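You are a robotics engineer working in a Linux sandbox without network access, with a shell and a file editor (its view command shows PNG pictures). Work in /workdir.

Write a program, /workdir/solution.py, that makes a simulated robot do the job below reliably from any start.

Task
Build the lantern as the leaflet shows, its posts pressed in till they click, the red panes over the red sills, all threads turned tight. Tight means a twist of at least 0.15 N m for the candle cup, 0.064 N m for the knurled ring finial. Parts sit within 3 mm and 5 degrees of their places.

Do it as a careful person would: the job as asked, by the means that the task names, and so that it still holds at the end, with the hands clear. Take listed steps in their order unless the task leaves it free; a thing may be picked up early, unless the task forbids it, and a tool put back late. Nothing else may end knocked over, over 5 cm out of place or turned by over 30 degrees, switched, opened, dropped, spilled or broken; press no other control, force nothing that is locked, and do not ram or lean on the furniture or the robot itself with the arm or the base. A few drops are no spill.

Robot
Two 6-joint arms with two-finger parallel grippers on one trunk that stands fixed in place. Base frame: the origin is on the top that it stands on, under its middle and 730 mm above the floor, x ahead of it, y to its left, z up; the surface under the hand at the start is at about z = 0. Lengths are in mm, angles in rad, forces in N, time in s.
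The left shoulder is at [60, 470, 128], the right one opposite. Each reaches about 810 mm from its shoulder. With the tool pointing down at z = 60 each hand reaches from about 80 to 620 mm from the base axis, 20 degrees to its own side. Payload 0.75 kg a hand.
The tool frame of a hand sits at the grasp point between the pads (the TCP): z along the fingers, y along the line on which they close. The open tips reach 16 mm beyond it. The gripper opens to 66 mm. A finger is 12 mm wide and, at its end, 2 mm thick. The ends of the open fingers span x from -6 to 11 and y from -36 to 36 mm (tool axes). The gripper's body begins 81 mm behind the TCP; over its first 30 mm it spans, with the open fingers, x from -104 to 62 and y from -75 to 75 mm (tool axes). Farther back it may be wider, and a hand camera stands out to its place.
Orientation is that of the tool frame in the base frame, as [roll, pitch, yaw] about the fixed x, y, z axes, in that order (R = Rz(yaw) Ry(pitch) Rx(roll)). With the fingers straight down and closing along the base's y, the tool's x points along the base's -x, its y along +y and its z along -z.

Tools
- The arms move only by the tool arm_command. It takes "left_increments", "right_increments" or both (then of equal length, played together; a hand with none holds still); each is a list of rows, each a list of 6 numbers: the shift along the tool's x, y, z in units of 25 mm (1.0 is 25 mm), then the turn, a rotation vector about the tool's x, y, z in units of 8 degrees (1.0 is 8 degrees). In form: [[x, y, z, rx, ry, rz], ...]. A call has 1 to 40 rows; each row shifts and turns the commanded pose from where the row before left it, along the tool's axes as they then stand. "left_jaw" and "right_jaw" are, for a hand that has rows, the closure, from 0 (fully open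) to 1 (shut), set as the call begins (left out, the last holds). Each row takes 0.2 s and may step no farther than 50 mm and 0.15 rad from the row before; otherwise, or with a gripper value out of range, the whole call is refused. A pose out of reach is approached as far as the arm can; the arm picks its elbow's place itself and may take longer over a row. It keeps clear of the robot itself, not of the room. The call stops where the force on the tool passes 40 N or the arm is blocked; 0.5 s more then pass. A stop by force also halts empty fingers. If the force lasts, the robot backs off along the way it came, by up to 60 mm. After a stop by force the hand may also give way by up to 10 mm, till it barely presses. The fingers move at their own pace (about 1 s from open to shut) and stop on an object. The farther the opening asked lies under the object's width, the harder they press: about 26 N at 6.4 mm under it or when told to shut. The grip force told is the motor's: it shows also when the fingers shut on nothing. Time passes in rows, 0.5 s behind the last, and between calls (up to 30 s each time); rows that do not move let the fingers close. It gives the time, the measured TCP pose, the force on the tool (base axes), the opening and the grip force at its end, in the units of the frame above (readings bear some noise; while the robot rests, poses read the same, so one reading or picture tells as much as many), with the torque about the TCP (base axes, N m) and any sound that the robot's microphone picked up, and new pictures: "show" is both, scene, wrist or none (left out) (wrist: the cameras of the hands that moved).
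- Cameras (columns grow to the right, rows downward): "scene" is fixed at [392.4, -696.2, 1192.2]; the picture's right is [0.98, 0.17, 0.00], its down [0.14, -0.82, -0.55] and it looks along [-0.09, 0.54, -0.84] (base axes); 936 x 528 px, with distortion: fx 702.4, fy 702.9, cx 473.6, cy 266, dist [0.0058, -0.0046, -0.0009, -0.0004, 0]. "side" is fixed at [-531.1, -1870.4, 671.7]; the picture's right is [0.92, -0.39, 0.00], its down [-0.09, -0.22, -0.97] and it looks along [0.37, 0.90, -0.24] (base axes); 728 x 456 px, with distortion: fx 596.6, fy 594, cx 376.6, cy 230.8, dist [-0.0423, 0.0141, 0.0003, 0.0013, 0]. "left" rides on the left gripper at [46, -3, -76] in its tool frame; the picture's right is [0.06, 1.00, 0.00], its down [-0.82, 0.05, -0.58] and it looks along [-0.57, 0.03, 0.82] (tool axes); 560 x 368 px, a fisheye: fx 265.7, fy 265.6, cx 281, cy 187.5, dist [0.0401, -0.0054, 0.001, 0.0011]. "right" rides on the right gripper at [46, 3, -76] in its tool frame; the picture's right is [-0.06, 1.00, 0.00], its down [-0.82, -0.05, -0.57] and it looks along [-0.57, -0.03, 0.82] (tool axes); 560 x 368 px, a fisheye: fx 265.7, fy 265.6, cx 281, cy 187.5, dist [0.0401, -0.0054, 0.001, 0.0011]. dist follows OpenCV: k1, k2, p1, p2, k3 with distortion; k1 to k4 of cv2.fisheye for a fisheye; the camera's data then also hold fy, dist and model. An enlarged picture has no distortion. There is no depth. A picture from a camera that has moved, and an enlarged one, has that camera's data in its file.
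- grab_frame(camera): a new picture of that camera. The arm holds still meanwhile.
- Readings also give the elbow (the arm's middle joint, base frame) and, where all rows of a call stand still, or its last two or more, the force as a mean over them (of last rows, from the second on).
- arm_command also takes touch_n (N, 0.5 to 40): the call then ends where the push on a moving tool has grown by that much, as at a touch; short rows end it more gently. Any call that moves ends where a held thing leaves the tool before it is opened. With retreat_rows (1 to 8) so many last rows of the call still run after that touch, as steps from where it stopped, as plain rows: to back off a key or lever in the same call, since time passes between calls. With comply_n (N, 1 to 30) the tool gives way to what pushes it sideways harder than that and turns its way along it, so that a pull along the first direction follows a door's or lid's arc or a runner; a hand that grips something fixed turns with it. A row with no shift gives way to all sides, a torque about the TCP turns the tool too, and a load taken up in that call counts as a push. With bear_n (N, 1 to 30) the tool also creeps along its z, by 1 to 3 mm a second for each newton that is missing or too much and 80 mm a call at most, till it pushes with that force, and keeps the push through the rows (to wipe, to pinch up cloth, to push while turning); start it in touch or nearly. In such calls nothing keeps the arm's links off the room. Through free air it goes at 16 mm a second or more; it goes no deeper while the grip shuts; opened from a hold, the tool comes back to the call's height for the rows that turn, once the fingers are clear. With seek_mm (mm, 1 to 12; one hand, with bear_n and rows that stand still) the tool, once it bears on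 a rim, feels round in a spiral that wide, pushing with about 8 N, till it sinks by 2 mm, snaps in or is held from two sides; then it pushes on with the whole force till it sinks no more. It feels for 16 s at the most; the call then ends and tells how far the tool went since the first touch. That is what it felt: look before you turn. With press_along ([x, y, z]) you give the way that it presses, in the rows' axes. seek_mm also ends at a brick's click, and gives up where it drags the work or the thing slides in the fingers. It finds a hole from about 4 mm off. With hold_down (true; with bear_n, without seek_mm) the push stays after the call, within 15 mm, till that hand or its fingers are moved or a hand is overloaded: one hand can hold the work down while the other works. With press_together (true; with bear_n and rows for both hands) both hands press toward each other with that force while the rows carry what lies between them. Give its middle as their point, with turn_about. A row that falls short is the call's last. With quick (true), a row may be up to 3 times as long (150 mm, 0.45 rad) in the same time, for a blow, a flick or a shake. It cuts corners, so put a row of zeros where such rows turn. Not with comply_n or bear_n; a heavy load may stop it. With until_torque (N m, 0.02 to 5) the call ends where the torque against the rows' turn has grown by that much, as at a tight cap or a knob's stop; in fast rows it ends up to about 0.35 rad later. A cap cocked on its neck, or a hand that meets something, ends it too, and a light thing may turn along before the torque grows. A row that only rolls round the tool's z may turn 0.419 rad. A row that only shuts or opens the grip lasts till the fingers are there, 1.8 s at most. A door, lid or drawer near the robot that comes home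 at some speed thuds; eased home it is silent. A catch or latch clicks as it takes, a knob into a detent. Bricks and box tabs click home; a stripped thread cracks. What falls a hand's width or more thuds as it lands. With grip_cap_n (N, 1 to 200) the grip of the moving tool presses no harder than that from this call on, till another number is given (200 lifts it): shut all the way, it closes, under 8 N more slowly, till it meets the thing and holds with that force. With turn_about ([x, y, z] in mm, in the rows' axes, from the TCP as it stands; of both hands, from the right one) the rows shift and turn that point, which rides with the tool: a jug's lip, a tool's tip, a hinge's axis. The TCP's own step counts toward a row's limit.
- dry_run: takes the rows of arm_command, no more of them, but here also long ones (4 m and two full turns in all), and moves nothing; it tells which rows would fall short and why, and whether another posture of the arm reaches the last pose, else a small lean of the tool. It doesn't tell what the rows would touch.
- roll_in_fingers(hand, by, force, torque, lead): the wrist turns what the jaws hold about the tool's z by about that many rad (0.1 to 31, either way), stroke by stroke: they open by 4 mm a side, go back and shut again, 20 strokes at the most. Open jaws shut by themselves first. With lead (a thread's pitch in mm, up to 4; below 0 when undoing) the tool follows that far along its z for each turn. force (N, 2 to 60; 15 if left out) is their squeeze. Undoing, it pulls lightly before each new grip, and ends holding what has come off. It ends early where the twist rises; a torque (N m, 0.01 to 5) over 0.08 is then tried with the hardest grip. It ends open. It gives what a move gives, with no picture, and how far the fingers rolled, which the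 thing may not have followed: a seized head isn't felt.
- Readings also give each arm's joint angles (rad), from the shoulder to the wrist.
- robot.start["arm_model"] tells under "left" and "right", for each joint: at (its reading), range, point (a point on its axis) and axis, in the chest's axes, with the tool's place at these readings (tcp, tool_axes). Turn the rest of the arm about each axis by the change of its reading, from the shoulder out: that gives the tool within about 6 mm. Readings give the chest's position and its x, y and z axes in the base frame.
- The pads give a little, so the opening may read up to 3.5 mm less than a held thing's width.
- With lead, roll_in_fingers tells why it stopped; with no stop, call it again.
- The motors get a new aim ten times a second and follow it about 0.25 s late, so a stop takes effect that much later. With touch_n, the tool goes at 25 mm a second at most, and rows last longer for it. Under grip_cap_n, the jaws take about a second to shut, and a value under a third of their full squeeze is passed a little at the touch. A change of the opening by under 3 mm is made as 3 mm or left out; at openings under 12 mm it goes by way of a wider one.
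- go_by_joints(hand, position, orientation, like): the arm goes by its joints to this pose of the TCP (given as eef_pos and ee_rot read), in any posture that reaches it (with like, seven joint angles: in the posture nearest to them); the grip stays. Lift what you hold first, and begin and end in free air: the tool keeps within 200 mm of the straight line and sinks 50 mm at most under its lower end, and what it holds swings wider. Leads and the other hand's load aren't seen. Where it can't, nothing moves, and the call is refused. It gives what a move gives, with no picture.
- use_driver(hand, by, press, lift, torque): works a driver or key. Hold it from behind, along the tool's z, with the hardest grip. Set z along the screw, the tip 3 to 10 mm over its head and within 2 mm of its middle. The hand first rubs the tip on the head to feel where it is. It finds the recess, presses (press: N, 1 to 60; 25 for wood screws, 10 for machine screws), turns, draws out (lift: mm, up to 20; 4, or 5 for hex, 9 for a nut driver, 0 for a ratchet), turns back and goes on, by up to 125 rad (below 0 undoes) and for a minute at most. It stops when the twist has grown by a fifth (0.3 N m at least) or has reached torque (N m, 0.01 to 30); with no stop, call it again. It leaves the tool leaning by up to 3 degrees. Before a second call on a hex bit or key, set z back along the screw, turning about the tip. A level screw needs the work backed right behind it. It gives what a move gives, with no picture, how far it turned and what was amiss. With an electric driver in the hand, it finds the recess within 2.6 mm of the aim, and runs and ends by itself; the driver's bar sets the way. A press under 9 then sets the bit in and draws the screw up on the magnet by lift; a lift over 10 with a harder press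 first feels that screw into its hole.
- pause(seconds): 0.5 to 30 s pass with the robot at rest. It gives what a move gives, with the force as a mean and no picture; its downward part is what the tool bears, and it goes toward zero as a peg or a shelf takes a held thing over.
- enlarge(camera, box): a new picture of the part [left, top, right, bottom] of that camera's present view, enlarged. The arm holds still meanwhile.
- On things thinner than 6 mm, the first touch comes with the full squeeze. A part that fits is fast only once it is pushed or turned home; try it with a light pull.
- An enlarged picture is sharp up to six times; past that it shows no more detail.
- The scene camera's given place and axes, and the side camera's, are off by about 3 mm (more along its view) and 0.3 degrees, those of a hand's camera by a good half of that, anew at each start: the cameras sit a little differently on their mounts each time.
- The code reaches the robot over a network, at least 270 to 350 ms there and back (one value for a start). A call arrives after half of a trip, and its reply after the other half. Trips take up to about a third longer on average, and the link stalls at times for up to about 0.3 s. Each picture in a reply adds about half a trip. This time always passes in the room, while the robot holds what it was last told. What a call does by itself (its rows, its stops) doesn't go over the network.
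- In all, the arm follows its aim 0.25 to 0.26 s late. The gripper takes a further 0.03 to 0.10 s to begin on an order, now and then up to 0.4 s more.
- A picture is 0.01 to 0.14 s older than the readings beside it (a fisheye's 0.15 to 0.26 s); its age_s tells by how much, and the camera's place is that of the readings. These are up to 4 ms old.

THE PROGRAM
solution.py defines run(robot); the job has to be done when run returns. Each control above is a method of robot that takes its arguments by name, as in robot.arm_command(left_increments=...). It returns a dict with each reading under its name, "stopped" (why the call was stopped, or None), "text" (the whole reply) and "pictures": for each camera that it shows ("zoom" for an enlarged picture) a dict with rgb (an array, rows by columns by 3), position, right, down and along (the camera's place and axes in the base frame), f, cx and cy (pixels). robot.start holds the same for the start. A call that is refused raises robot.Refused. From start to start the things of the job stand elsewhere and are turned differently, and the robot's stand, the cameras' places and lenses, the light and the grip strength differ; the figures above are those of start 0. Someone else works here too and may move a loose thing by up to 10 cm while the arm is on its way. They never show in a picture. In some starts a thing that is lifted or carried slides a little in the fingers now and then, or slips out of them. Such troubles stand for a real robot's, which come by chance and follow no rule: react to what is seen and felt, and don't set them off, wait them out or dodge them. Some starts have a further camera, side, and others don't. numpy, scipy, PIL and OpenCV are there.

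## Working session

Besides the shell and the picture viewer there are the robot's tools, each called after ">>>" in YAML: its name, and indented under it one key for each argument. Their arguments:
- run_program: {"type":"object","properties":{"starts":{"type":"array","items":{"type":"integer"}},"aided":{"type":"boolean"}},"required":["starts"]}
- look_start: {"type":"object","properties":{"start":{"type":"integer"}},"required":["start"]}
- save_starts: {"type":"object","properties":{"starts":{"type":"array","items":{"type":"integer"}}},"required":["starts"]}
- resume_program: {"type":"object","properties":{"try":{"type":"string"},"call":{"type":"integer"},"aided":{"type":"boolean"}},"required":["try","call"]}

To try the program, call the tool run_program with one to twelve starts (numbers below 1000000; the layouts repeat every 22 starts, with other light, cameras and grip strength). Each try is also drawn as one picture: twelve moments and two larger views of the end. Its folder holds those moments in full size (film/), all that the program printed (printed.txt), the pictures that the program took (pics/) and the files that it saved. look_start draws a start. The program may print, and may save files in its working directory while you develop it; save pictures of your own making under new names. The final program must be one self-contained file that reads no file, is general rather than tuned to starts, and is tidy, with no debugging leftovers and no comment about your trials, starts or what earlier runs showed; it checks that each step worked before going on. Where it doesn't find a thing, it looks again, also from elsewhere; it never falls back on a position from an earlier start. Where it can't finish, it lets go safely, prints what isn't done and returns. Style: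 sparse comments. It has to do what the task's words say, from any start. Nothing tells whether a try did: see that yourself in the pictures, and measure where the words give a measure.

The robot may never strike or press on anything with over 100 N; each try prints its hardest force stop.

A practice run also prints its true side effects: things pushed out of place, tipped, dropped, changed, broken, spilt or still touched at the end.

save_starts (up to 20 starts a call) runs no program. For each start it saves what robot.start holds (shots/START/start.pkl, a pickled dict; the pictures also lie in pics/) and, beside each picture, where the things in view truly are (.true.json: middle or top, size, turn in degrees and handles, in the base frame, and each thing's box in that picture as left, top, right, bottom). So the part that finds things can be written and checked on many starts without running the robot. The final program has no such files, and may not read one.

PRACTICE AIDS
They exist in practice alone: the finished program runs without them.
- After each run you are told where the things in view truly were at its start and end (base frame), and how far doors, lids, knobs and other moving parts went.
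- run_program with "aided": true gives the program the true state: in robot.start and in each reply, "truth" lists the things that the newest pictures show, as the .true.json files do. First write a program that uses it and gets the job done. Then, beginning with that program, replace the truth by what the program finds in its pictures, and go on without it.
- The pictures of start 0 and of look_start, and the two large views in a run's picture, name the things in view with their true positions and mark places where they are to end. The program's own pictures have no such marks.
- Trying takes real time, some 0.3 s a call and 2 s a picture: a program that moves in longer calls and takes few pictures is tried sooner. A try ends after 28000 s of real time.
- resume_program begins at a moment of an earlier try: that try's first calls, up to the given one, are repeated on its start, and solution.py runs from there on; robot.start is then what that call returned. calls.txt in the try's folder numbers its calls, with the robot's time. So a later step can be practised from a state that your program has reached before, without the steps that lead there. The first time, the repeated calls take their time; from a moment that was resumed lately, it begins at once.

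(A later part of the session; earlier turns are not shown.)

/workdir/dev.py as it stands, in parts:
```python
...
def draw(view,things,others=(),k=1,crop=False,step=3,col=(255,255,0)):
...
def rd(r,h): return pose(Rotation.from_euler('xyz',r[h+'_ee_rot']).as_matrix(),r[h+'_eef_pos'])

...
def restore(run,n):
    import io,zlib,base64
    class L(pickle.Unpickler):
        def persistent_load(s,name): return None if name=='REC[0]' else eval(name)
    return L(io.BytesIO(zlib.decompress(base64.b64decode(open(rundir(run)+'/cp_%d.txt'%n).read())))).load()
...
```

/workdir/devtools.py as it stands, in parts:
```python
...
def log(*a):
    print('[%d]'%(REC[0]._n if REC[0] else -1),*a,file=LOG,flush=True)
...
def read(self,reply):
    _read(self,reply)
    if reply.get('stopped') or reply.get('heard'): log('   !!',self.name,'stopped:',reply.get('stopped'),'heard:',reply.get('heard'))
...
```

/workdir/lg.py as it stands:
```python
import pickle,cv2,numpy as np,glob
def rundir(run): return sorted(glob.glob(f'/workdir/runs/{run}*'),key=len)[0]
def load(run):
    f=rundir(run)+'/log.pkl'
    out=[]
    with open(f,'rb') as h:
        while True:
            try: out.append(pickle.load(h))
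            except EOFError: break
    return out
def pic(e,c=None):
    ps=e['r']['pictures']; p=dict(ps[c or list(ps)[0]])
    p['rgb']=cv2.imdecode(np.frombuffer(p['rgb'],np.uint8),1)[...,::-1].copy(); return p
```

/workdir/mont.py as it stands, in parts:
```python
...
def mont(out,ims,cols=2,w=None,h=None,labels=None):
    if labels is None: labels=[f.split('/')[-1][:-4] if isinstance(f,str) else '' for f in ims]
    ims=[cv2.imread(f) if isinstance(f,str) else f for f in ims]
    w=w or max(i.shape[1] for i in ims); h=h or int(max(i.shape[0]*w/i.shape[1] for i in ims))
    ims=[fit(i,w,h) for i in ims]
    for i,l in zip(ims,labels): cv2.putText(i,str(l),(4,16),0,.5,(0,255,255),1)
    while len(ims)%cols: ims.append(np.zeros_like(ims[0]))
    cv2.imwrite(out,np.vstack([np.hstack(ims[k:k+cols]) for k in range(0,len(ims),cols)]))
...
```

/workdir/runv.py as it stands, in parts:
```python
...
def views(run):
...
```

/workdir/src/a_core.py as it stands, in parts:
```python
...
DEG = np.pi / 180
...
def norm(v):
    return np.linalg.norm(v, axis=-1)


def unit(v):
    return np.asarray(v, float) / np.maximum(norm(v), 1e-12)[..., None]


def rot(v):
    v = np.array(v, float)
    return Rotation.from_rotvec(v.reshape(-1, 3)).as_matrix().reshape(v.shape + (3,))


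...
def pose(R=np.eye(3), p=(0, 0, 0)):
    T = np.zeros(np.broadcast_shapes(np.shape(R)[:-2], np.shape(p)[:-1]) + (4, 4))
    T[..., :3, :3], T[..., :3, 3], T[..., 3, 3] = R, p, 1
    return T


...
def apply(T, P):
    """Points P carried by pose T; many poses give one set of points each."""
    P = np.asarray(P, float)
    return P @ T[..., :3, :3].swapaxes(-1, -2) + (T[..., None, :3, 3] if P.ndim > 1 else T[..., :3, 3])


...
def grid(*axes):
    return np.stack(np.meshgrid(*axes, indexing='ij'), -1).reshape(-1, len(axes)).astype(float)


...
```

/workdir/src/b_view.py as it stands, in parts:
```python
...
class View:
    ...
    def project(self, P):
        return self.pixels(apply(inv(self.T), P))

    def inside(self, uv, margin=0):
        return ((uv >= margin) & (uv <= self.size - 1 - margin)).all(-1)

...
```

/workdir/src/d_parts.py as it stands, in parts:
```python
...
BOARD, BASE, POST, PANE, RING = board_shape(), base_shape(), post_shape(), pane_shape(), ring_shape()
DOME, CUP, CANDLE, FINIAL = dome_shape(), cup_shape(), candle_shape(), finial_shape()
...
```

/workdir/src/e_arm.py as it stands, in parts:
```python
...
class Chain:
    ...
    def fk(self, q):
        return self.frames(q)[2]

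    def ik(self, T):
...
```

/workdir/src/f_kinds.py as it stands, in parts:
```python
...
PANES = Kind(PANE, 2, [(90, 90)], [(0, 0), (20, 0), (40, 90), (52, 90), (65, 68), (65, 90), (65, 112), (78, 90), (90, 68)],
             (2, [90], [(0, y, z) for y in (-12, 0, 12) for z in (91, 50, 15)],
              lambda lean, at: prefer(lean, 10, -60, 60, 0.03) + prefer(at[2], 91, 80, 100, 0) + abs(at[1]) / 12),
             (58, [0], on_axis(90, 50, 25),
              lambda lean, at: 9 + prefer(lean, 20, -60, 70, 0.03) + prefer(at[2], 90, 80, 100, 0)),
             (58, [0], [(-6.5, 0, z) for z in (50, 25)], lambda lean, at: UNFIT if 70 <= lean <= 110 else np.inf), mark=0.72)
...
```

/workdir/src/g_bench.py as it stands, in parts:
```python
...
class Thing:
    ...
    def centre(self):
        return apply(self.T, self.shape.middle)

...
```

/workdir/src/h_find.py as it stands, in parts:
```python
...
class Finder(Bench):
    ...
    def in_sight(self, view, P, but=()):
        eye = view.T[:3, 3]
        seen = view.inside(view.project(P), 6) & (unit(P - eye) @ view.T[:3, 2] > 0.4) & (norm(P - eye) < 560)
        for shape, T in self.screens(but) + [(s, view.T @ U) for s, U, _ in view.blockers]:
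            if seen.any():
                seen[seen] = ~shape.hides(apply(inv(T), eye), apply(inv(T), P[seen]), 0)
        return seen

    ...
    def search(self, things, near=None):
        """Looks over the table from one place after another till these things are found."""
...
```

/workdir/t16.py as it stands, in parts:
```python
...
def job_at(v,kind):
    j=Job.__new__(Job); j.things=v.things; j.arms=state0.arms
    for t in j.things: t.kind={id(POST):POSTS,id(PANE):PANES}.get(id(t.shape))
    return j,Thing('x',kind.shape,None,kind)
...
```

View /workdir/v/a.png

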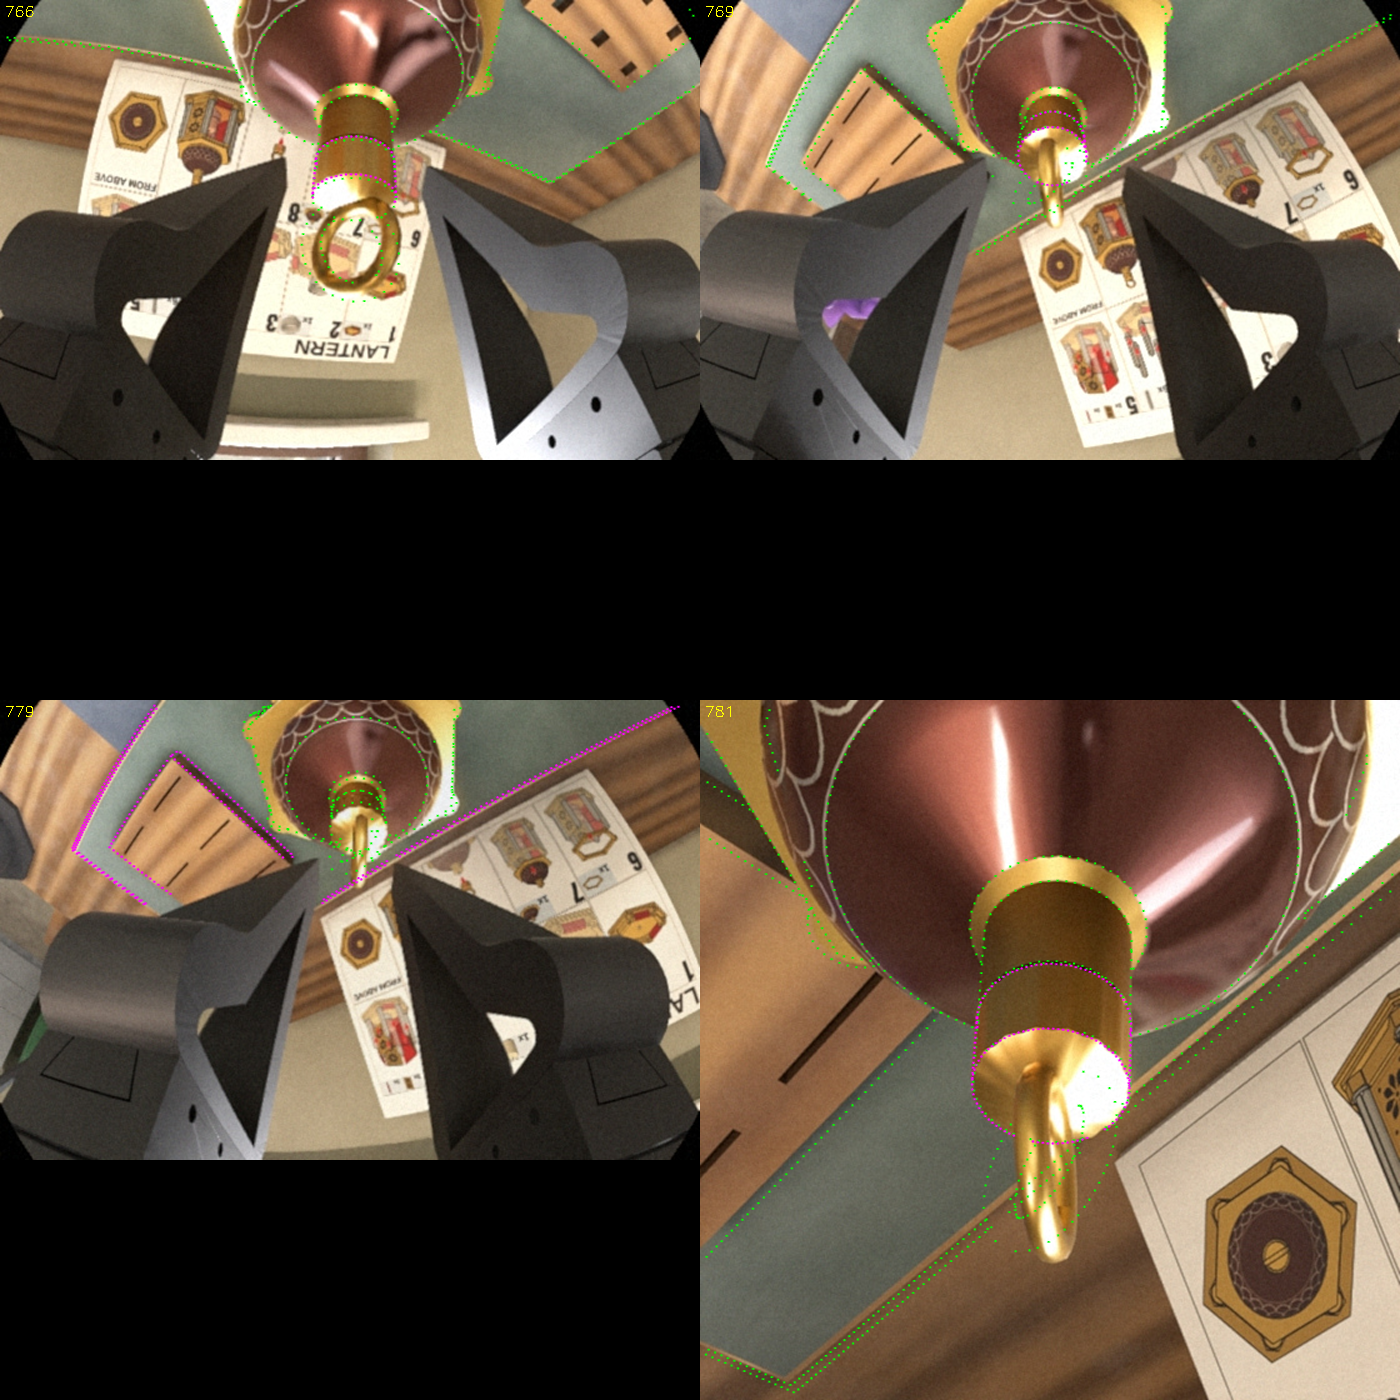

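```bash
cd /workdir && python - <<'E'
import re,glob,numpy as np,collections
D=collections.defaultdict(list)
for f in sorted(glob.glob('runs/026*/log.txt')):
    L=open(f).read().split('\n'); step=''
    for i,l in enumerate(L):
        if ' STEP ' in l: step=l.split()[-1]
        m=re.search(r'settle calls (\d+) left \[(.*)\]',l)
        if m and '=grip' in L[i+1]:
            e=np.array(m[2].split(),float); k=step+(' seize' if '(0, ' in L[i+1] else ' take'); D[k].append([int(m[1]),np.abs(e[:2]).max(),abs(e[2])])
            if np.abs(e[:3]).max()>2.5: print(f[5:16],step,l.strip(),L[i+1].strip())
for k,v in D.items():
    v=np.array(v); print(k,len(v),np.bincount(v[:,0].astype(int)),np.percentile(v[:,1],[50,95,100]).round(1),np.percentile(v[:,2],[50,95,100]).round(1))
E
for s in 75 76 78 79 80 82 84 87 88 90 92 93; do echo $s $(grep -E "=lag" runs/026_start$s/log.txt | awk '{print $3}' | tr '\n' ' ') "|" $(grep -E "=sight_in finial" runs/026_start$s/log.txt | tail -1 | cut -d'[' -f3) "|" $(grep "=track" runs/026_start$s/log.txt | tail -1| cut -d'[' -f3) ; done; for s in 75 76 78 79 80 82 84 87 88 90 92 93; do echo $s $(awk '/STEP 1 /{exit} /=feel|=stroke|=measure/{print}' runs/026_start$s/log.txt | tail -6 | awk '{$1="";print}' | tr '\n' ' '); done
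```

```text
026_start75 finial [773]    settle calls 3 left [-0.5  0.3  6.6 -0.1 -0.9  0.1] [774]   =grip left (0, 17) 4.5
026_start76 finial [897]    settle calls 3 left [ 0.1 -1.2  4.9 -0.4 -0.6 -0.1] [898]   =grip left (0,) 22.9
026_start80 finial [840]    settle calls 3 left [-0.1  0.1  4.6 -0.6  0.2  0.1] [841]   =grip left (0, 17) 25.4
026_start80 finial [1035]    settle calls 3 left [ 0.2 -0.1 -2.6  0.6  0.1  0. ] [1036]   =grip left (0, 17) 24.5
026_start90 finial [830]    settle calls 3 left [-0.1 -0.7 -5.8 -0.1  0.6 -0.1] [831]   =grip left (0, 17) 23.6
026_start93 finial [736]    settle calls 3 left [ 0.6  1.2 -3.2  0.4  0.   0.3] [737]   =grip left (0, 17) 23.7
cup take 12 [10  2] [1.  1.4 1.5] [0.4 1.  1.2]
cup seize 72 [26 27  9 10] [0.7 1.  2.2] [0.7 1.5 2.4]
candle take 13 [11  2] [0.7 1.5 1.5] [0.2 1.  1.3]
post take 154 [79 36 16 16  3  3  0  1] [0.6 1.2 1.5] [0.5 1.1 1.5]
pane take 73 [56 12  3  2] [0.7 1.3 1.5] [0.5 1.4 2. ]
ring take 12 [10  2] [1.  1.3 1.4] [0.5 1.2 1.3]
dome take 12 [8 2 0 2] [0.5 1.  1.1] [0.4 1.2 1.5]
finial take 12 [8 2 0 2] [0.9 1.2 1.3] [0.2 2.9 4.9]
finial seize 324 [177  65  33  49] [0.5 1.  1.7] [0.6 1.5 6.6]
 take 5 [3 1 1] [0.5 0.8 0.8] [0.5 0.9 0.9]
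75 0.00 0.43 0.44 0.42 0.55 0.43 0.47 0.44 0.32 0.03 0.02 | -0.2 0.1 1. -0. 0.6 -0. ] | -1.9 1.2 0. 0. 0. -1.7]
76 0.00 0.48 0.44 0.47 0.39 0.40 0.54 0.21 -0.00 | -0.3 0.2 1. 0.3 0.4 -0. ] | -0. 0. 0. 0. 0. 0.]
78 0.00 0.46 0.46 0.40 0.36 0.45 0.46 0.44 0.46 0.46 0.42 0.42 0.43 0.46 0.44 0.16 0.00 | -0.1 0.2 0.8 0.3 0.4 0. ] | 1.1 -2. 0. 0. 0. -1.2]
79 0.00 0.47 0.45 0.46 0.45 0.43 0.40 0.44 0.47 0.46 0.45 0.44 0.03 0.01 | -0.2 0.1 -0.2 -0. 0.6 -0. ] | -0.5 2.6 0. 0. 0. -0.7]
80 0.00 0.47 0.39 0.45 0.46 0.44 0.53 0.44 0.35 0.44 0.49 0.46 0.41 0.46 0.42 0.35 -0.06 0.05 | 0.2 0.4 0.3 0.3 -0.4 0. ] | 1.7 5.3 -0. 0. 0. -1.9]
82 0.00 0.43 0.48 0.45 0.39 0.47 0.45 0.41 0.47 0.46 0.47 0.38 0.18 -0.00 | -0.2 0.1 0.8 0.1 0.7 0. ] | -0. 0. 0. 0. 0. 0.]
84 0.00 0.45 0.44 0.47 0.36 0.48 0.45 0.49 0.44 0.44 0.47 0.39 0.45 0.45 0.42 0.10 -0.00 | -0.2 0.1 0.6 0.3 0.4 -0. ] | 0.3 -1.6 0. 0. 0. -1.2]
87 0.00 0.46 0.43 0.51 0.44 0.32 0.47 0.47 0.45 0.46 0.48 0.41 0.25 0.01 0.00 | 0.1 0.4 0.3 0.6 -0.5 -0. ] | -2. 4.3 0. 0. 0. -0.9]
88 0.00 0.44 0.46 0.42 0.44 0.43 0.45 0.47 0.44 0.44 0.42 0.45 0.42 0.08 0.00 | -0.2 0.1 1.1 0.3 0.2 0. ] | -7.2 3.2 0. 0. 0. -1.4]
90 0.00 0.40 0.50 0.44 0.49 0.45 0.46 0.42 0.41 0.44 0.04 -0.01 | -0.2 0.1 0.7 0.2 0.3 -0. ] | -0.1 0. 0. 0. 0. -1.7]
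92 0.00 0.42 0.44 0.41 0.39 0.44 0.46 0.45 0.37 0.57 0.39 0.31 0.03 0.02 | -0.2 0.1 0.7 -0. 0.5 0. ] | -2. 0.8 0. 0. 0. -1.2]
93 0.00 0.44 0.46 0.39 0.54 0.37 0.49 0.36 0.51 0.47 0.25 0.08 0.03 | -0.2 0.2 0.6 0.2 0.3 0. ] | 1.5 0.2 0. 0. 0. -2.4]
75 =stroke False 4.8 lean 0 0.24 =measure 0.26 =feel 0.23 =feel 0.28 =feel -0.00 =stroke True 1.5 lean 0 0.24
76 =stroke False 4.8 lean 0 0.27 =measure 0.21 =feel 0.22 =feel 0.29 =feel 0.02 =stroke True 1.5 lean 0 0.27
78 =stroke False 4.8 lean 0 0.24 =measure 0.31 =feel 0.19 =feel 0.27 =feel 0.00 =stroke True 1.3 lean 0 0.24
79 =measure 1.06 =stroke False 4.8 lean 0 0.26 =measure 0.25 =feel 0.30 =feel 0.02 =stroke True 1.3 lean 0 0.26
80 =stroke False 4.8 lean 0 0.24 =measure 0.30 =feel 0.24 =feel 0.26 =feel 0.03 =stroke True 1.3 lean 0 0.25
82 =stroke False 4.8 lean 0 0.24 =measure 0.24 =feel 0.23 =feel 0.27 =feel 0.00 =stroke True 1.3 lean 0 0.24
84 =measure 0.81 =stroke False 4.8 lean 0 0.24 =measure 0.11 =feel 0.24 =feel 0.02 =stroke True 1.1 lean 0 0.24
87 =measure 0.90 =stroke False 4.8 lean 0 0.26 =measure 0.11 =feel 0.28 =feel 0.01 =stroke True 1.4 lean 0 0.25
88 =stroke False 4.8 lean 0 0.26 =measure 0.40 =feel 0.21 =feel 0.27 =feel 0.00 =stroke True 2.0 lean 0 0.26
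90 =stroke False 4.8 lean 0 0.25 =measure 0.11 =feel 0.20 =feel 0.27 =feel 0.01 =stroke True 1.1 lean 0 0.25
92 =stroke False 4.8 lean 0 0.26 =measure 0.27 =feel 0.22 =feel 0.30 =feel 0.00 =stroke True 1.4 lean 0 0.26
93 =stroke False 4.8 lean 0 0.27 =measure 0.32 =feel 0.22 =feel 0.28 =feel 0.02 =stroke True 2.0 lean 0 0.27
```

```bash
cd /workdir && export OMP_NUM_THREADS=1 OPENBLAS_NUM_THREADS=1; cat > t20.py <<'E'
from dev import *
import re
run,a,b=sys.argv[1],int(sys.argv[2]),int(sys.argv[3])
cp=max(n for n in (int(re.search(r'cp_(\d+)',f)[1]) for f in glob.glob(rundir(run)+'/cp_*')) if n<a)
j=restore(run,cp); arm=j.arms[0]; T=arm.chain.fk(arm.aim); print('play',(arm.play*1000).round(1).tolist()); q0=arm.q; a0=arm.aim
for e in load(run):
    if cp<e['n']<=b and 'left_eef_pos' in e['r']:
        for r in e['kw'].get('left_increments',[]): T=T@pose(rot(np.array(r[3:])*8*DEG),np.array(r[:3])*25)
        q=arm.chain.ik(rd(e['r'],'left')); aim=arm.chain.ik(T)
        if e['n']>=a: print(e['n'],'%2d'%len(e['kw'].get('left_increments',[])),'daim',((aim-a0)*1000)[[1,2,4]].round().astype(int),'dq',((q-q0)*1000)[[1,2,4]].round().astype(int),'lead',((aim-q)*1000)[[1,2,4]].round().astype(int),'z',e['r']['left_eef_pos'][2],'w',e['r']['left_grip_width'],'q',q[[1,2]].round(2))
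        q0,a0=q,aim
E
python t20.py 026_start75 760 812; python t20.py 026_start90 820 835
```

```text
play [[-2.7, 3.0], [0.7, 11.9], [-10.0, 7.6], [-4.9, 1.6], [1.6, 3.7], [-7.2, 1.0]]
760 24 daim [ 17 -42  34] dq [ 1 -7  4] lead [ 15 -30  20] z 249.2 w 42.6 q [0.68 0.7 ]
762  3 daim [0 0 0] dq [  8 -16  11] lead [  7 -14   9] z 250.5 w 25.2 q [0.69 0.69]
763 24 daim [-159  272 -277] dq [-162  264 -272] lead [10 -7  3] z 246.4 w 25.2 q [0.53 0.95]
764  3 daim [0 0 0] dq [ 1 -1  1] lead [ 9 -6  2] z 246.4 w 42.3 q [0.53 0.95]
765 21 daim [ 166 -277  284] dq [ 165 -263  275] lead [  9 -20  11] z 248.6 w 42.3 q [0.7  0.69]
767  8 daim [  64 -245  178] dq [  62 -239  177] lead [ 12 -26  12] z 286.9 w 42.3 q [0.76 0.45]
768 23 daim [-117  179 -176] dq [-101  131 -149] lead [ -4  22 -15] z 273.2 w 42.3 q [0.66 0.58]
770  7 daim [ -53  132 -108] dq [ -18  141 -115] lead [-39  13  -9] z 240.7 w 42.3 q [0.64 0.72]
771  6 daim [-14 -17   9] dq [-18  -2   2] lead [-35  -1  -2] z 250.8 w 42.3 q [0.62 0.72]
772  6 daim [ 21  25 -18] dq [  0  21 -20] lead [-14   2   0] z 244.1 w 42.3 q [0.62 0.74]
773  6 daim [  0 -43  25] dq [  1 -37  29] lead [-14  -4  -4] z 255.0 w 42.3 q [0.62 0.7 ]
774  3 daim [0 0 0] dq [-4 -9  2] lead [-10   5  -6] z 259.9 w 4.5 q [0.62 0.69]
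775  3 daim [0 0 0] dq [ 0  1 -3] lead [-10   4  -3] z 259.7 w 22.5 q [0.62 0.7 ]
776  8 daim [  62 -239  187] dq [  46 -223  180] lead [  6 -12   4] z 301.1 w 22.5 q [0.66 0.47]
777  0 daim [0 0 0] dq [0 0 0] lead [  6 -12   4] z 301.1 w 22.5 q [0.66 0.47]
778  0 daim [0 0 0] dq [0 0 0] lead [  6 -12   4] z 301.1 w 22.5 q [0.66 0.47]
780  9 daim [-640  653 -368] dq [-610  634 -357] lead [-24   7  -7] z 383.4 w 65.7 q [0.05 1.11]
782 23 daim [ 695 -592  362] dq [ 670 -593  357] lead [ 2  8 -2] z 270.3 w 41.7 q [0.72 0.51]
784  7 daim [-68 126 -97] dq [ -31  131 -101] lead [-35   4   1] z 247.9 w 41.7 q [0.69 0.64]
785  4 daim [ 40 -23  14] dq [  3 -14  13] lead [ 3 -6  2] z 250.5 w 41.7 q [0.69 0.63]
787  7 daim [  54 -210  154] dq [  56 -212  152] lead [ 0 -4  3] z 283.2 w 41.7 q [0.75 0.42]
788 35 daim [-103  190 -154] dq [ -97  169 -142] lead [-5 17 -9] z 272.3 w 41.7 q [0.65 0.59]
790  7 daim [ -53  116 -101] dq [-15 113 -96] lead [-43  20 -14] z 246.8 w 41.7 q [0.64 0.7 ]
791  5 daim [ 20 -23  12] dq [-3 -5  6] lead [-19   2  -7] z 249.9 w 41.7 q [0.64 0.7 ]
792  3 daim [0 0 0] dq [ 1 -1 -7] lead [-21   3  -1] z 250.1 w 23.7 q [0.64 0.69]
793  8 daim [ 22   7 -14] dq [ 1 -1 -1] lead [  1  11 -14] z 249.6 w 23.7 q [0.64 0.69]
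794  3 daim [0 0 0] dq [ 1 -2 -7] lead [-1 13 -7] z 249.9 w 41.7 q [0.64 0.69]
795  7 daim [-8  2  3] dq [-10  20 -10] lead [ 1 -5  5] z 248.9 w 41.7 q [0.63 0.71]
797  6 daim [-20   9   4] dq [ 0 -1 11] lead [-18   4  -2] z 248.5 w 41.7 q [0.63 0.71]
798  6 daim [  0  11 -12] dq [ 1  3 -5] lead [-19  12  -9] z 247.3 w 41.7 q [0.63 0.71]
799  3 daim [0 0 0] dq [ 0  3 -4] lead [-19  10  -5] z 246.6 w 23.1 q [0.63 0.72]
800  8 daim [26 -6 -6] dq [ 2 -1 -1] lead [  5   5 -10] z 246.0 w 22.8 q [0.63 0.72]
801  3 daim [0 0 0] dq [ 5 -2  3] lead [  0   7 -13] z 244.2 w 42.0 q [0.64 0.71]
802  7 daim [  5 -30  29] dq [  6 -25  20] lead [-1  2 -4] z 248.6 w 42.0 q [0.64 0.69]
804  3 daim [0 0 0] dq [ 2 -4  3] lead [-3  6 -7] z 248.7 w 23.7 q [0.64 0.68]
805  8 daim [ 7  3 -7] dq [-1  3 -3] lead [  5   7 -11] z 248.3 w 23.7 q [0.64 0.69]
806  3 daim [0 0 0] dq [ 0 -1  1] lead [  5   7 -12] z 248.3 w 42.6 q [0.64 0.69]
807  7 daim [-13   9   0] dq [-13  24 -16] lead [ 4 -8  4] z 248.1 w 42.6 q [0.63 0.71]
809  5 daim [-20  20 -14] dq [ 1  4 -9] lead [-17   9  -2] z 246.7 w 42.6 q [0.63 0.71]
810  3 daim [0 0 0] dq [-1  2  3] lead [-15   7  -5] z 246.5 w 24.6 q [0.63 0.72]
811  8 daim [25 -6  0] dq [ 6 -8  7] lead [  3   9 -12] z 245.8 w 24.3 q [0.64 0.71]
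812  3 daim [0 0 0] dq [0 1 0] lead [  4   8 -12] z 245.8 w 42.3 q [0.64 0.71]
play [[-3.6, 3.4], [-12.6, 13.1], [20.9, 7.3], [2.4, 2.4], [-16.0, 7.1], [-4.2, 5.4]]
820  3 daim [0 0 0] dq [ 8 -1  1] lead [-14  47 -31] z 243.2 w 42.2 q [0.69 0.7 ]
821 24 daim [ 12 -33  26] dq [  4 -21  16] lead [ -7  35 -22] z 250.8 w 42.2 q [0.7  0.68]
823  3 daim [0 0 0] dq [0 0 0] lead [ -7  35 -22] z 250.9 w 23.2 q [0.7  0.68]
824 27 daim [-11  32 -26] dq [-15  32 -25] lead [ -2  35 -23] z 245.8 w 23.0 q [0.68 0.71]
825  3 daim [0 0 0] dq [ 11 -13   9] lead [-14  48 -32] z 244.0 w 42.0 q [0.69 0.7 ]
826 24 daim [ 11 -32  25] dq [  6 -25  13] lead [ -9  42 -21] z 251.2 w 42.0 q [0.7  0.67]
828  5 daim [-17   0   4] dq [  0 -17  13] lead [-27  58 -29] z 254.8 w 42.0 q [0.7  0.66]
829  7 daim [  0   9 -12] dq [-2  2 -4] lead [-25  66 -37] z 256.1 w 42.0 q [0.7  0.66]
830  7 daim [-2 16 -5] dq [  1  35 -19] lead [-27  47 -23] z 244.6 w 42.0 q [0.7  0.69]
831  3 daim [0 0 0] dq [-1  1  0] lead [-27  46 -24] z 244.5 w 23.6 q [0.7  0.69]
832 27 daim [  8  16 -11] dq [-7 15 -5] lead [-12  47 -29] z 239.9 w 22.6 q [0.69 0.71]
833  3 daim [0 0 0] dq [ 0 -1  1] lead [-13  48 -30] z 240.5 w 41.6 q [0.69 0.71]
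834 24 daim [ 11 -31  24] dq [ 10 -31  23] lead [-12  48 -29] z 248.9 w 41.6 q [0.7  0.68]
```

```bash
cd /workdir && python - <<'E'
import re,glob,numpy as np,collections
D=collections.defaultdict(list)
for f in sorted(glob.glob('runs/02[056]*/log.txt')+glob.glob('runs/018*/log.txt')):
    L=open(f).read().split('\n'); k=9
    for i,l in enumerate(L):
        if '> approach' in l or '> take' in l: k=0
        m=re.search(r'fit (\w+) score ([\d.]+)/([\d.]+)',l)
        if m and k<2 and m[1]!='BOARD':
            k+=1
            if 'not where' in L[i+1]: print(f[5:16],k,l[:50]); k=9
            else: D[m[1],k].append((float(m[2]),float(m[3])))
for k,v in sorted(D.items()):
    v=np.array(v); print(k,len(v),np.sort(v[:,0])[:5],np.median(v[:,0]),np.sort(v[:,1])[:5],np.median(v[:,1]))
E
```

```text
018_start34 1 [790]     fit FINIAL score 0.49/0.37 n 87 x [ 2.5 
018_start45 1 [300]     fit CANDLE score 0.32/0.13 n 85 x [-6.4 
018_start47 1 [253]     fit CANDLE score 0.17/0.09 n 54 x [-1.1 
020_start52 1 [722]     fit FINIAL score 0.55/0.41 n 97 x [ 1.7 
020_start52 1 [735]     fit FINIAL score 0.53/0.39 n 95 x [ 0.8 
020_start52 1 [748]     fit FINIAL score 0.53/0.37 n 95 x [-1.3 
020_start52 1 [759]     fit FINIAL score 0.53/0.37 n 94 x [-0.1 
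020_start52 1 [770]     fit FINIAL score 0.51/0.35 n 95 x [-0.3 
020_start52 1 [781]     fit FINIAL score 0.54/0.39 n 95 x [-1.1 
020_start52 1 [792]     fit FINIAL score 0.54/0.36 n 95 x [-1.5 
020_start58 1 [726]     fit FINIAL score 0.39/0.29 n 88 x [ 5.8 
020_start58 1 [739]     fit FINIAL score 0.58/0.33 n 90 x [-0.2 
020_start58 1 [752]     fit FINIAL score 0.56/0.33 n 89 x [-0.2 
020_start58 1 [763]     fit FINIAL score 0.55/0.32 n 89 x [-0.1 
020_start58 1 [774]     fit FINIAL score 0.58/0.38 n 89 x [-0.1 
020_start59 1 [48]     fit CUP score 0.19/0.11 n 111 x [ 2.4 -3.
020_start60 1 [746]     fit FINIAL score 0.47/0.35 n 73 x [ 2.2 
020_start61 1 [48]     fit FINIAL score 0.58/0.39 n 85 x [ 0.3 -
020_start61 1 [59]     fit FINIAL score 0.57/0.33 n 87 x [-0.7  
020_start67 2 [701]     fit FINIAL score 0.52/0.42 n 108 x [-0.5
020_start73 2 [751]     fit FINIAL score 0.54/0.42 n 107 x [-0.3
020_start73 2 [766]     fit FINIAL score 0.49/0.39 n 102 x [-0. 
025_start11 1 [363]     fit POST score 0.22/0.15 n 216 x [ 1.6 -
025_start7/ 1 [506]     fit POST score 0.33/0.09 n 219 x [ 0.8 -
025_start8/ 1 [515]     fit POST score 0.55/0.20 n 267 x [ 4.   
026_start76 1 [57]     fit CUP score 0.31/0.23 n 125 x [ 9.4  1.
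026_start76 2 [518]     fit PANE score 0.46/0.25 n 78 x [-0.4  0
026_start78 2 [667]     fit FINIAL score 0.54/0.36 n 108 x [-0.5
026_start88 1 [659]     fit RING score 0.23/0.18 n 192 x [-4.8 -
('CANDLE', 1) 44 [0.73 0.76 0.77 0.79 0.8 ] 0.94 [0.48 0.56 0.56 0.58 0.61] 0.76
('CANDLE', 2) 39 [0.83 0.85 0.86 0.87 0.88] 0.92 [0.64 0.65 0.66 0.66 0.69] 0.76
('CUP', 1) 37 [0.63 0.72 0.76 0.79 0.8 ] 0.84 [0.52 0.59 0.6  0.61 0.63] 0.72
('CUP', 2) 37 [0.75 0.75 0.76 0.79 0.8 ] 0.88 [0.61 0.63 0.67 0.7  0.7 ] 0.8
('DOME', 1) 35 [0.83 0.84 0.85 0.85 0.87] 0.9 [0.74 0.76 0.76 0.76 0.79] 0.84
('DOME', 2) 35 [0.85 0.85 0.87 0.87 0.88] 0.9 [0.79 0.8  0.8  0.81 0.81] 0.84
('FINIAL', 1) 53 [0.53 0.56 0.58 0.59 0.61] 0.67 [0.39 0.4  0.42 0.42 0.43] 0.49
('FINIAL', 2) 49 [0.55 0.58 0.61 0.61 0.61] 0.67 [0.37 0.39 0.4  0.41 0.42] 0.52
('PANE', 1) 238 [0.57 0.59 0.61 0.61 0.62] 0.76 [0.   0.   0.   0.01 0.01] 0.25
('PANE', 2) 237 [0.51 0.52 0.54 0.58 0.59] 0.8 [0.   0.   0.   0.   0.01] 0.27
('POST', 1) 322 [0.67 0.68 0.69 0.69 0.69] 0.79 [0.26 0.38 0.45 0.48 0.48] 0.72
('POST', 2) 322 [0.71 0.72 0.73 0.73 0.74] 0.84 [0.36 0.36 0.45 0.46 0.49] 0.77
('RING', 1) 37 [0.91 0.91 0.92 0.92 0.93] 0.97 [0.85 0.86 0.86 0.86 0.87] 0.91
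('RING', 2) 37 [0.89 0.91 0.92 0.93 0.93] 0.97 [0.84 0.85 0.86 0.87 0.88] 0.92
('WICK', 2) 5 [0.   0.81 0.88 0.97 1.  ] 0.88 [0. 0. 0. 0. 0.] 0.0
```

```bash
cd /workdir && export OMP_NUM_THREADS=1 OPENBLAS_NUM_THREADS=1; cat > t21.py <<'E'
from t16 import *
G=grid([0],range(-15,16,3),range(15,86,3))
def feat(v,T,j,th):
    P=apply(T,G); P=P[j.in_sight(v,P,[th])]
    if len(P)<80 or abs(unit(P.mean(0)-v.T[:3,3])@T[:3,0])<.3: return
    u,w=np.rint(v.project(P)).astype(int).T; r,g,b=np.log(v.rgb[w,u]+10.).T
    return np.median(r-g),np.ptp(np.percentile(r,(12,70)))
R={'red pane':[],'brass pane':[],'ghost':[]}
for run in sys.argv[1:]:
    for n,v in views(run).items():
        j,th=job_at(v,PANES)
        for t in v.things:
            if t.name in R and not t.placed and abs(t.centre[2]-60)<3 and n%3==0 and norm(t.centre-v.T[:3,3])<450:
                f=feat(v,t.T,j,t)
                if f: R[t.name].append(f)
        if run=='026_start76' and (533<n<616 or 703<n<830):
            for s,U,sc in v.fits:
                f=s is PANE and feat(v,U,j,th)
                if f: print(n,apply(U,PANE.middle).round(),np.round(f,2),'%.2f'%sc)
for k,v in R.items():
    if v: print(k,len(v),np.percentile(v,[0,2,10,50,90,100],axis=0).T)
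E
python t21.py 026_start76 026_start75 026_start78 026_start79 026_start80 026_start82 026_start84 026_start87 026_start88 026_start90
```

```text
534 [ 449. -288.   46.] [-0.07  0.11] 0.66
535 [ 464. -290.   60.] [-0.07  0.06] 0.75
537 [ 306. -101.   41.] [0.25 0.19] 0.82
539 [ 289. -122.   38.] [0.25 0.13] 0.76
540 [ 290. -121.   36.] [0.26 0.15] 0.72
541 [ 179. -182.   10.] [0.22 0.21] 0.68
544 [ 309. -110.   34.] [0.23 0.21] 0.73
546 [ 262. -293.   22.] [-0.1   0.09] 0.86
547 [ 263. -293.   21.] [-0.11  0.09] 0.85
550 [ 262. -270.   34.] [-0.11  0.16] 0.56
552 [308. 273.  32.] [0.33 0.66] 0.81
553 [306. 269.  61.] [0.34 1.08] 0.70
555 [ 188. -561.    0.] [0.05 0.09] 0.84
557 [309. -94.  33.] [0.33 0.19] 0.85
559 [274. 243.  55.] [0.31 0.55] 0.78
561 [146. 335.   5.] [0.31 0.2 ] 0.75
562 [145. 328.  32.] [0.32 0.21] 0.70
563 [146. 272.  15.] [0.01 0.06] 0.71
565 [410. 311.  42.] [0.01 0.14] 0.57
567 [283. 381.  53.] [0.31 1.39] 0.81
568 [275. 374.  35.] [0.33 1.26] 0.76
571 [270. 357.  38.] [0.34 1.07] 0.70
573 [451. 328.  66.] [0.04 0.25] 0.60
575 [ 445. -284.   45.] [-0.09  0.25] 0.72
576 [ 451. -283.   38.] [-0.08  0.23] 0.81
579 [ 466. -294.   44.] [-0.07  0.07] 0.56
581 [ 313. -212.   32.] [0.26 0.33] 0.76
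583 [ 473. -197.   31.] [0.42 1.08] 0.81
585 [ 304. -212.   41.] [0.19 0.71] 0.81
586 [ 312. -211.   38.] [0.2 0.9] 0.75
588 [ 314. -212.   86.] [0.42 0.91] 0.75
589 [ 322. -211.   63.] [0.36 1.1 ] 0.79
592 [ 310. -223.   66.] [0.25 0.33] 0.75
594 [351. 117.  22.] [0.37 0.21] 0.82
596 [ 286. -356.   32.] [0.23 0.18] 0.66
598 [ 232. -102.   61.] [0.03 0.32] 0.78
599 [ 233. -104.   58.] [0.03 0.44] 0.65
603 [244. 279.  41.] [0.26 0.61] 0.84
605 [550. 153.  13.] [0.14 0.31] 0.64
607 [168. 359.  12.] [0.31 0.12] 0.91
608 [167. 359.  17.] [0.33 0.14] 1.00
612 [162. 355.  12.] [0.31 0.14] 0.57
615 [269. 372.  26.] [0.32 0.63] 1.00
708 [273. 263.  34.] [0.3  0.77] 0.70
710 [253. 352.  53.] [0.31 0.44] 0.78
711 [250. 349.  27.] [0.33 1.26] 0.82
715 [249. 346.  23.] [0.33 0.38] 0.77
717 [145. 333.  11.] [0.3  0.22] 0.77
718 [145. 328.  33.] [0.31 0.21] 0.69
719 [146. 273.  14.] [0.01 0.07] 0.71
721 [324. 165.  44.] [0.4 0.6] 0.67
723 [550. 253.  25.] [0.13 0.21] 0.87
725 [309. 280.  24.] [0.33 0.91] 0.84
726 [306. 270.  60.] [0.34 1.06] 0.62
730 [281. 243.  55.] [0.31 0.58] 0.75
732 [ 376. -137.   61.] [0.25 0.19] 0.60
734 [ 309. -187.   44.] [0.11 0.1 ] 0.77
735 [ 305. -187.   50.] [0.12 0.11] 0.64
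737 [ 384. -195.   39.] [0.29 0.09] 0.81
739 [ 263. -294.   33.] [-0.11  0.07] 0.82
740 [ 261. -291.   11.] [-0.11  0.08] 0.78
743 [ 277. -291.   21.] [-0.1   0.08] 0.66
745 [ 237. -477.   34.] [0.24 0.12] 0.71
747 [166. 352.  11.] [0.31 0.14] 0.92
748 [166. 356.   9.] [0.33 0.13] 0.79
751 [163. 356.   9.] [0.31 0.14] 0.56
753 [170. 353.  21.] [0.31 0.12] 0.82
754 [165. 357.   4.] [0.32 0.12] 0.82
757 [165. 357.   1.] [0.32 0.11] 0.48
758 [267. 258.  30.] [0.19 0.8 ] 0.84
759 [273. 258.  25.] [0.24 1.  ] 0.78
764 [557. 340.  56.] [0.36 0.34] 0.71
766 [536. 372.  33.] [0.37 0.14] 0.75
768 [347. 121.  23.] [0.37 0.25] 0.78
770 [ 232. -102.   62.] [0.03 0.33] 0.81
771 [ 233. -107.   57.] [0.02 0.45] 0.62
773 [ 289. -118.   31.] [0.34 0.19] 0.80
775 [ 305. -108.   39.] [0.25 0.18] 0.80
776 [ 305. -102.   32.] [0.27 0.2 ] 0.67
779 [ 310. -210.   34.] [0.14 0.15] 0.70
780 [ 385. -210.   44.] [0.24 0.44] 0.75
782 [ 417. -290.   52.] [-0.09  0.14] 0.69
783 [ 430. -292.   57.] [-0.08  0.08] 0.78
785 [ 293. -200.   60.] [0.25 0.21] 0.70
787 [ 265. -537.   12.] [0.25 0.3 ] 0.70
792 [528. 278.  64.] [0.2  0.22] 0.75
793 [231. 416.  42.] [-0.02  0.08] 0.69
795 [247. 284.  37.] [0.28 1.09] 0.81
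796 [248. 283.  38.] [0.3  0.94] 0.65
800 [546. 192.  57.] [0.21 0.14] 0.97
802 [308. 272.  33.] [0.33 0.53] 0.81
803 [306. 270.  59.] [0.34 1.07] 0.62
807 [271. 234.  80.] [0.31 0.62] 0.62
809 [ 482. -137.   32.] [-0.07  0.06] 0.81
811 [ 386. -187.   32.] [0.13 0.16] 0.76
813 [ 448. -288.   47.] [-0.07  0.1 ] 0.67
814 [ 463. -290.   61.] [-0.08  0.07] 0.74
816 [ 263. -293.   23.] [-0.1   0.06] 0.82
817 [ 262. -292.   19.] [-0.11  0.06] 0.81
822 [ 188. -561.    1.] [0.05 0.09] 0.85
824 [249. 279.  43.] [0.3  0.67] 0.74
red pane 126 [[0.75 0.89 1.01 1.25 1.47 1.53]
 [0.01 0.02 0.03 0.04 0.08 1.89]]
brass pane 88 [[0.21 0.24 0.32 0.4  0.48 0.53]
 [0.17 0.35 0.46 0.91 1.25 2.15]]
```

```bash
cd /workdir && export OMP_NUM_THREADS=1 OPENBLAS_NUM_THREADS=1; cat > t22.py <<'E'
from t16 import *
ims=[]
for run in ['026_start76','026_start80','026_start88']:
    k=0
    for n,v in views(run).items():
        for s,U,sc in v.fits[:1]:
            if s is PANE and v.zoom and sc>.8 and abs(unit(U[:3,3]-v.T[:3,3])@U[:3,0])>.5 and v.inside(v.project(apply(U,[[0,0,15],[0,0,85]]))).all():
                P=apply(U,grid([0],np.arange(-30,30,.25),np.arange(0,100,.25))).reshape(240,400,3)
                im=cv2.remap(v.rgb,v.project(P).astype(np.float32),None,cv2.INTER_LINEAR)
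                if np.median(im[...,0])<2*np.median(im[...,1]) and k<3: ims.append(im[...,::-1].copy()); k+=1
fin=[]
for run,n in (('026_start78',664),('026_start78',667),('020_start52',748),('020_start58',752),('020_start73',766),('020_start60',746)):
    v=views(run)[n]; s,U,_=v.fits[-1]; fin.append(draw(v,[(FINIAL,U)],(),4,True,4))
mont('v/a.png',ims[:6]+fin,3,460)
E
python t22.py
```

```text
(no output)
```

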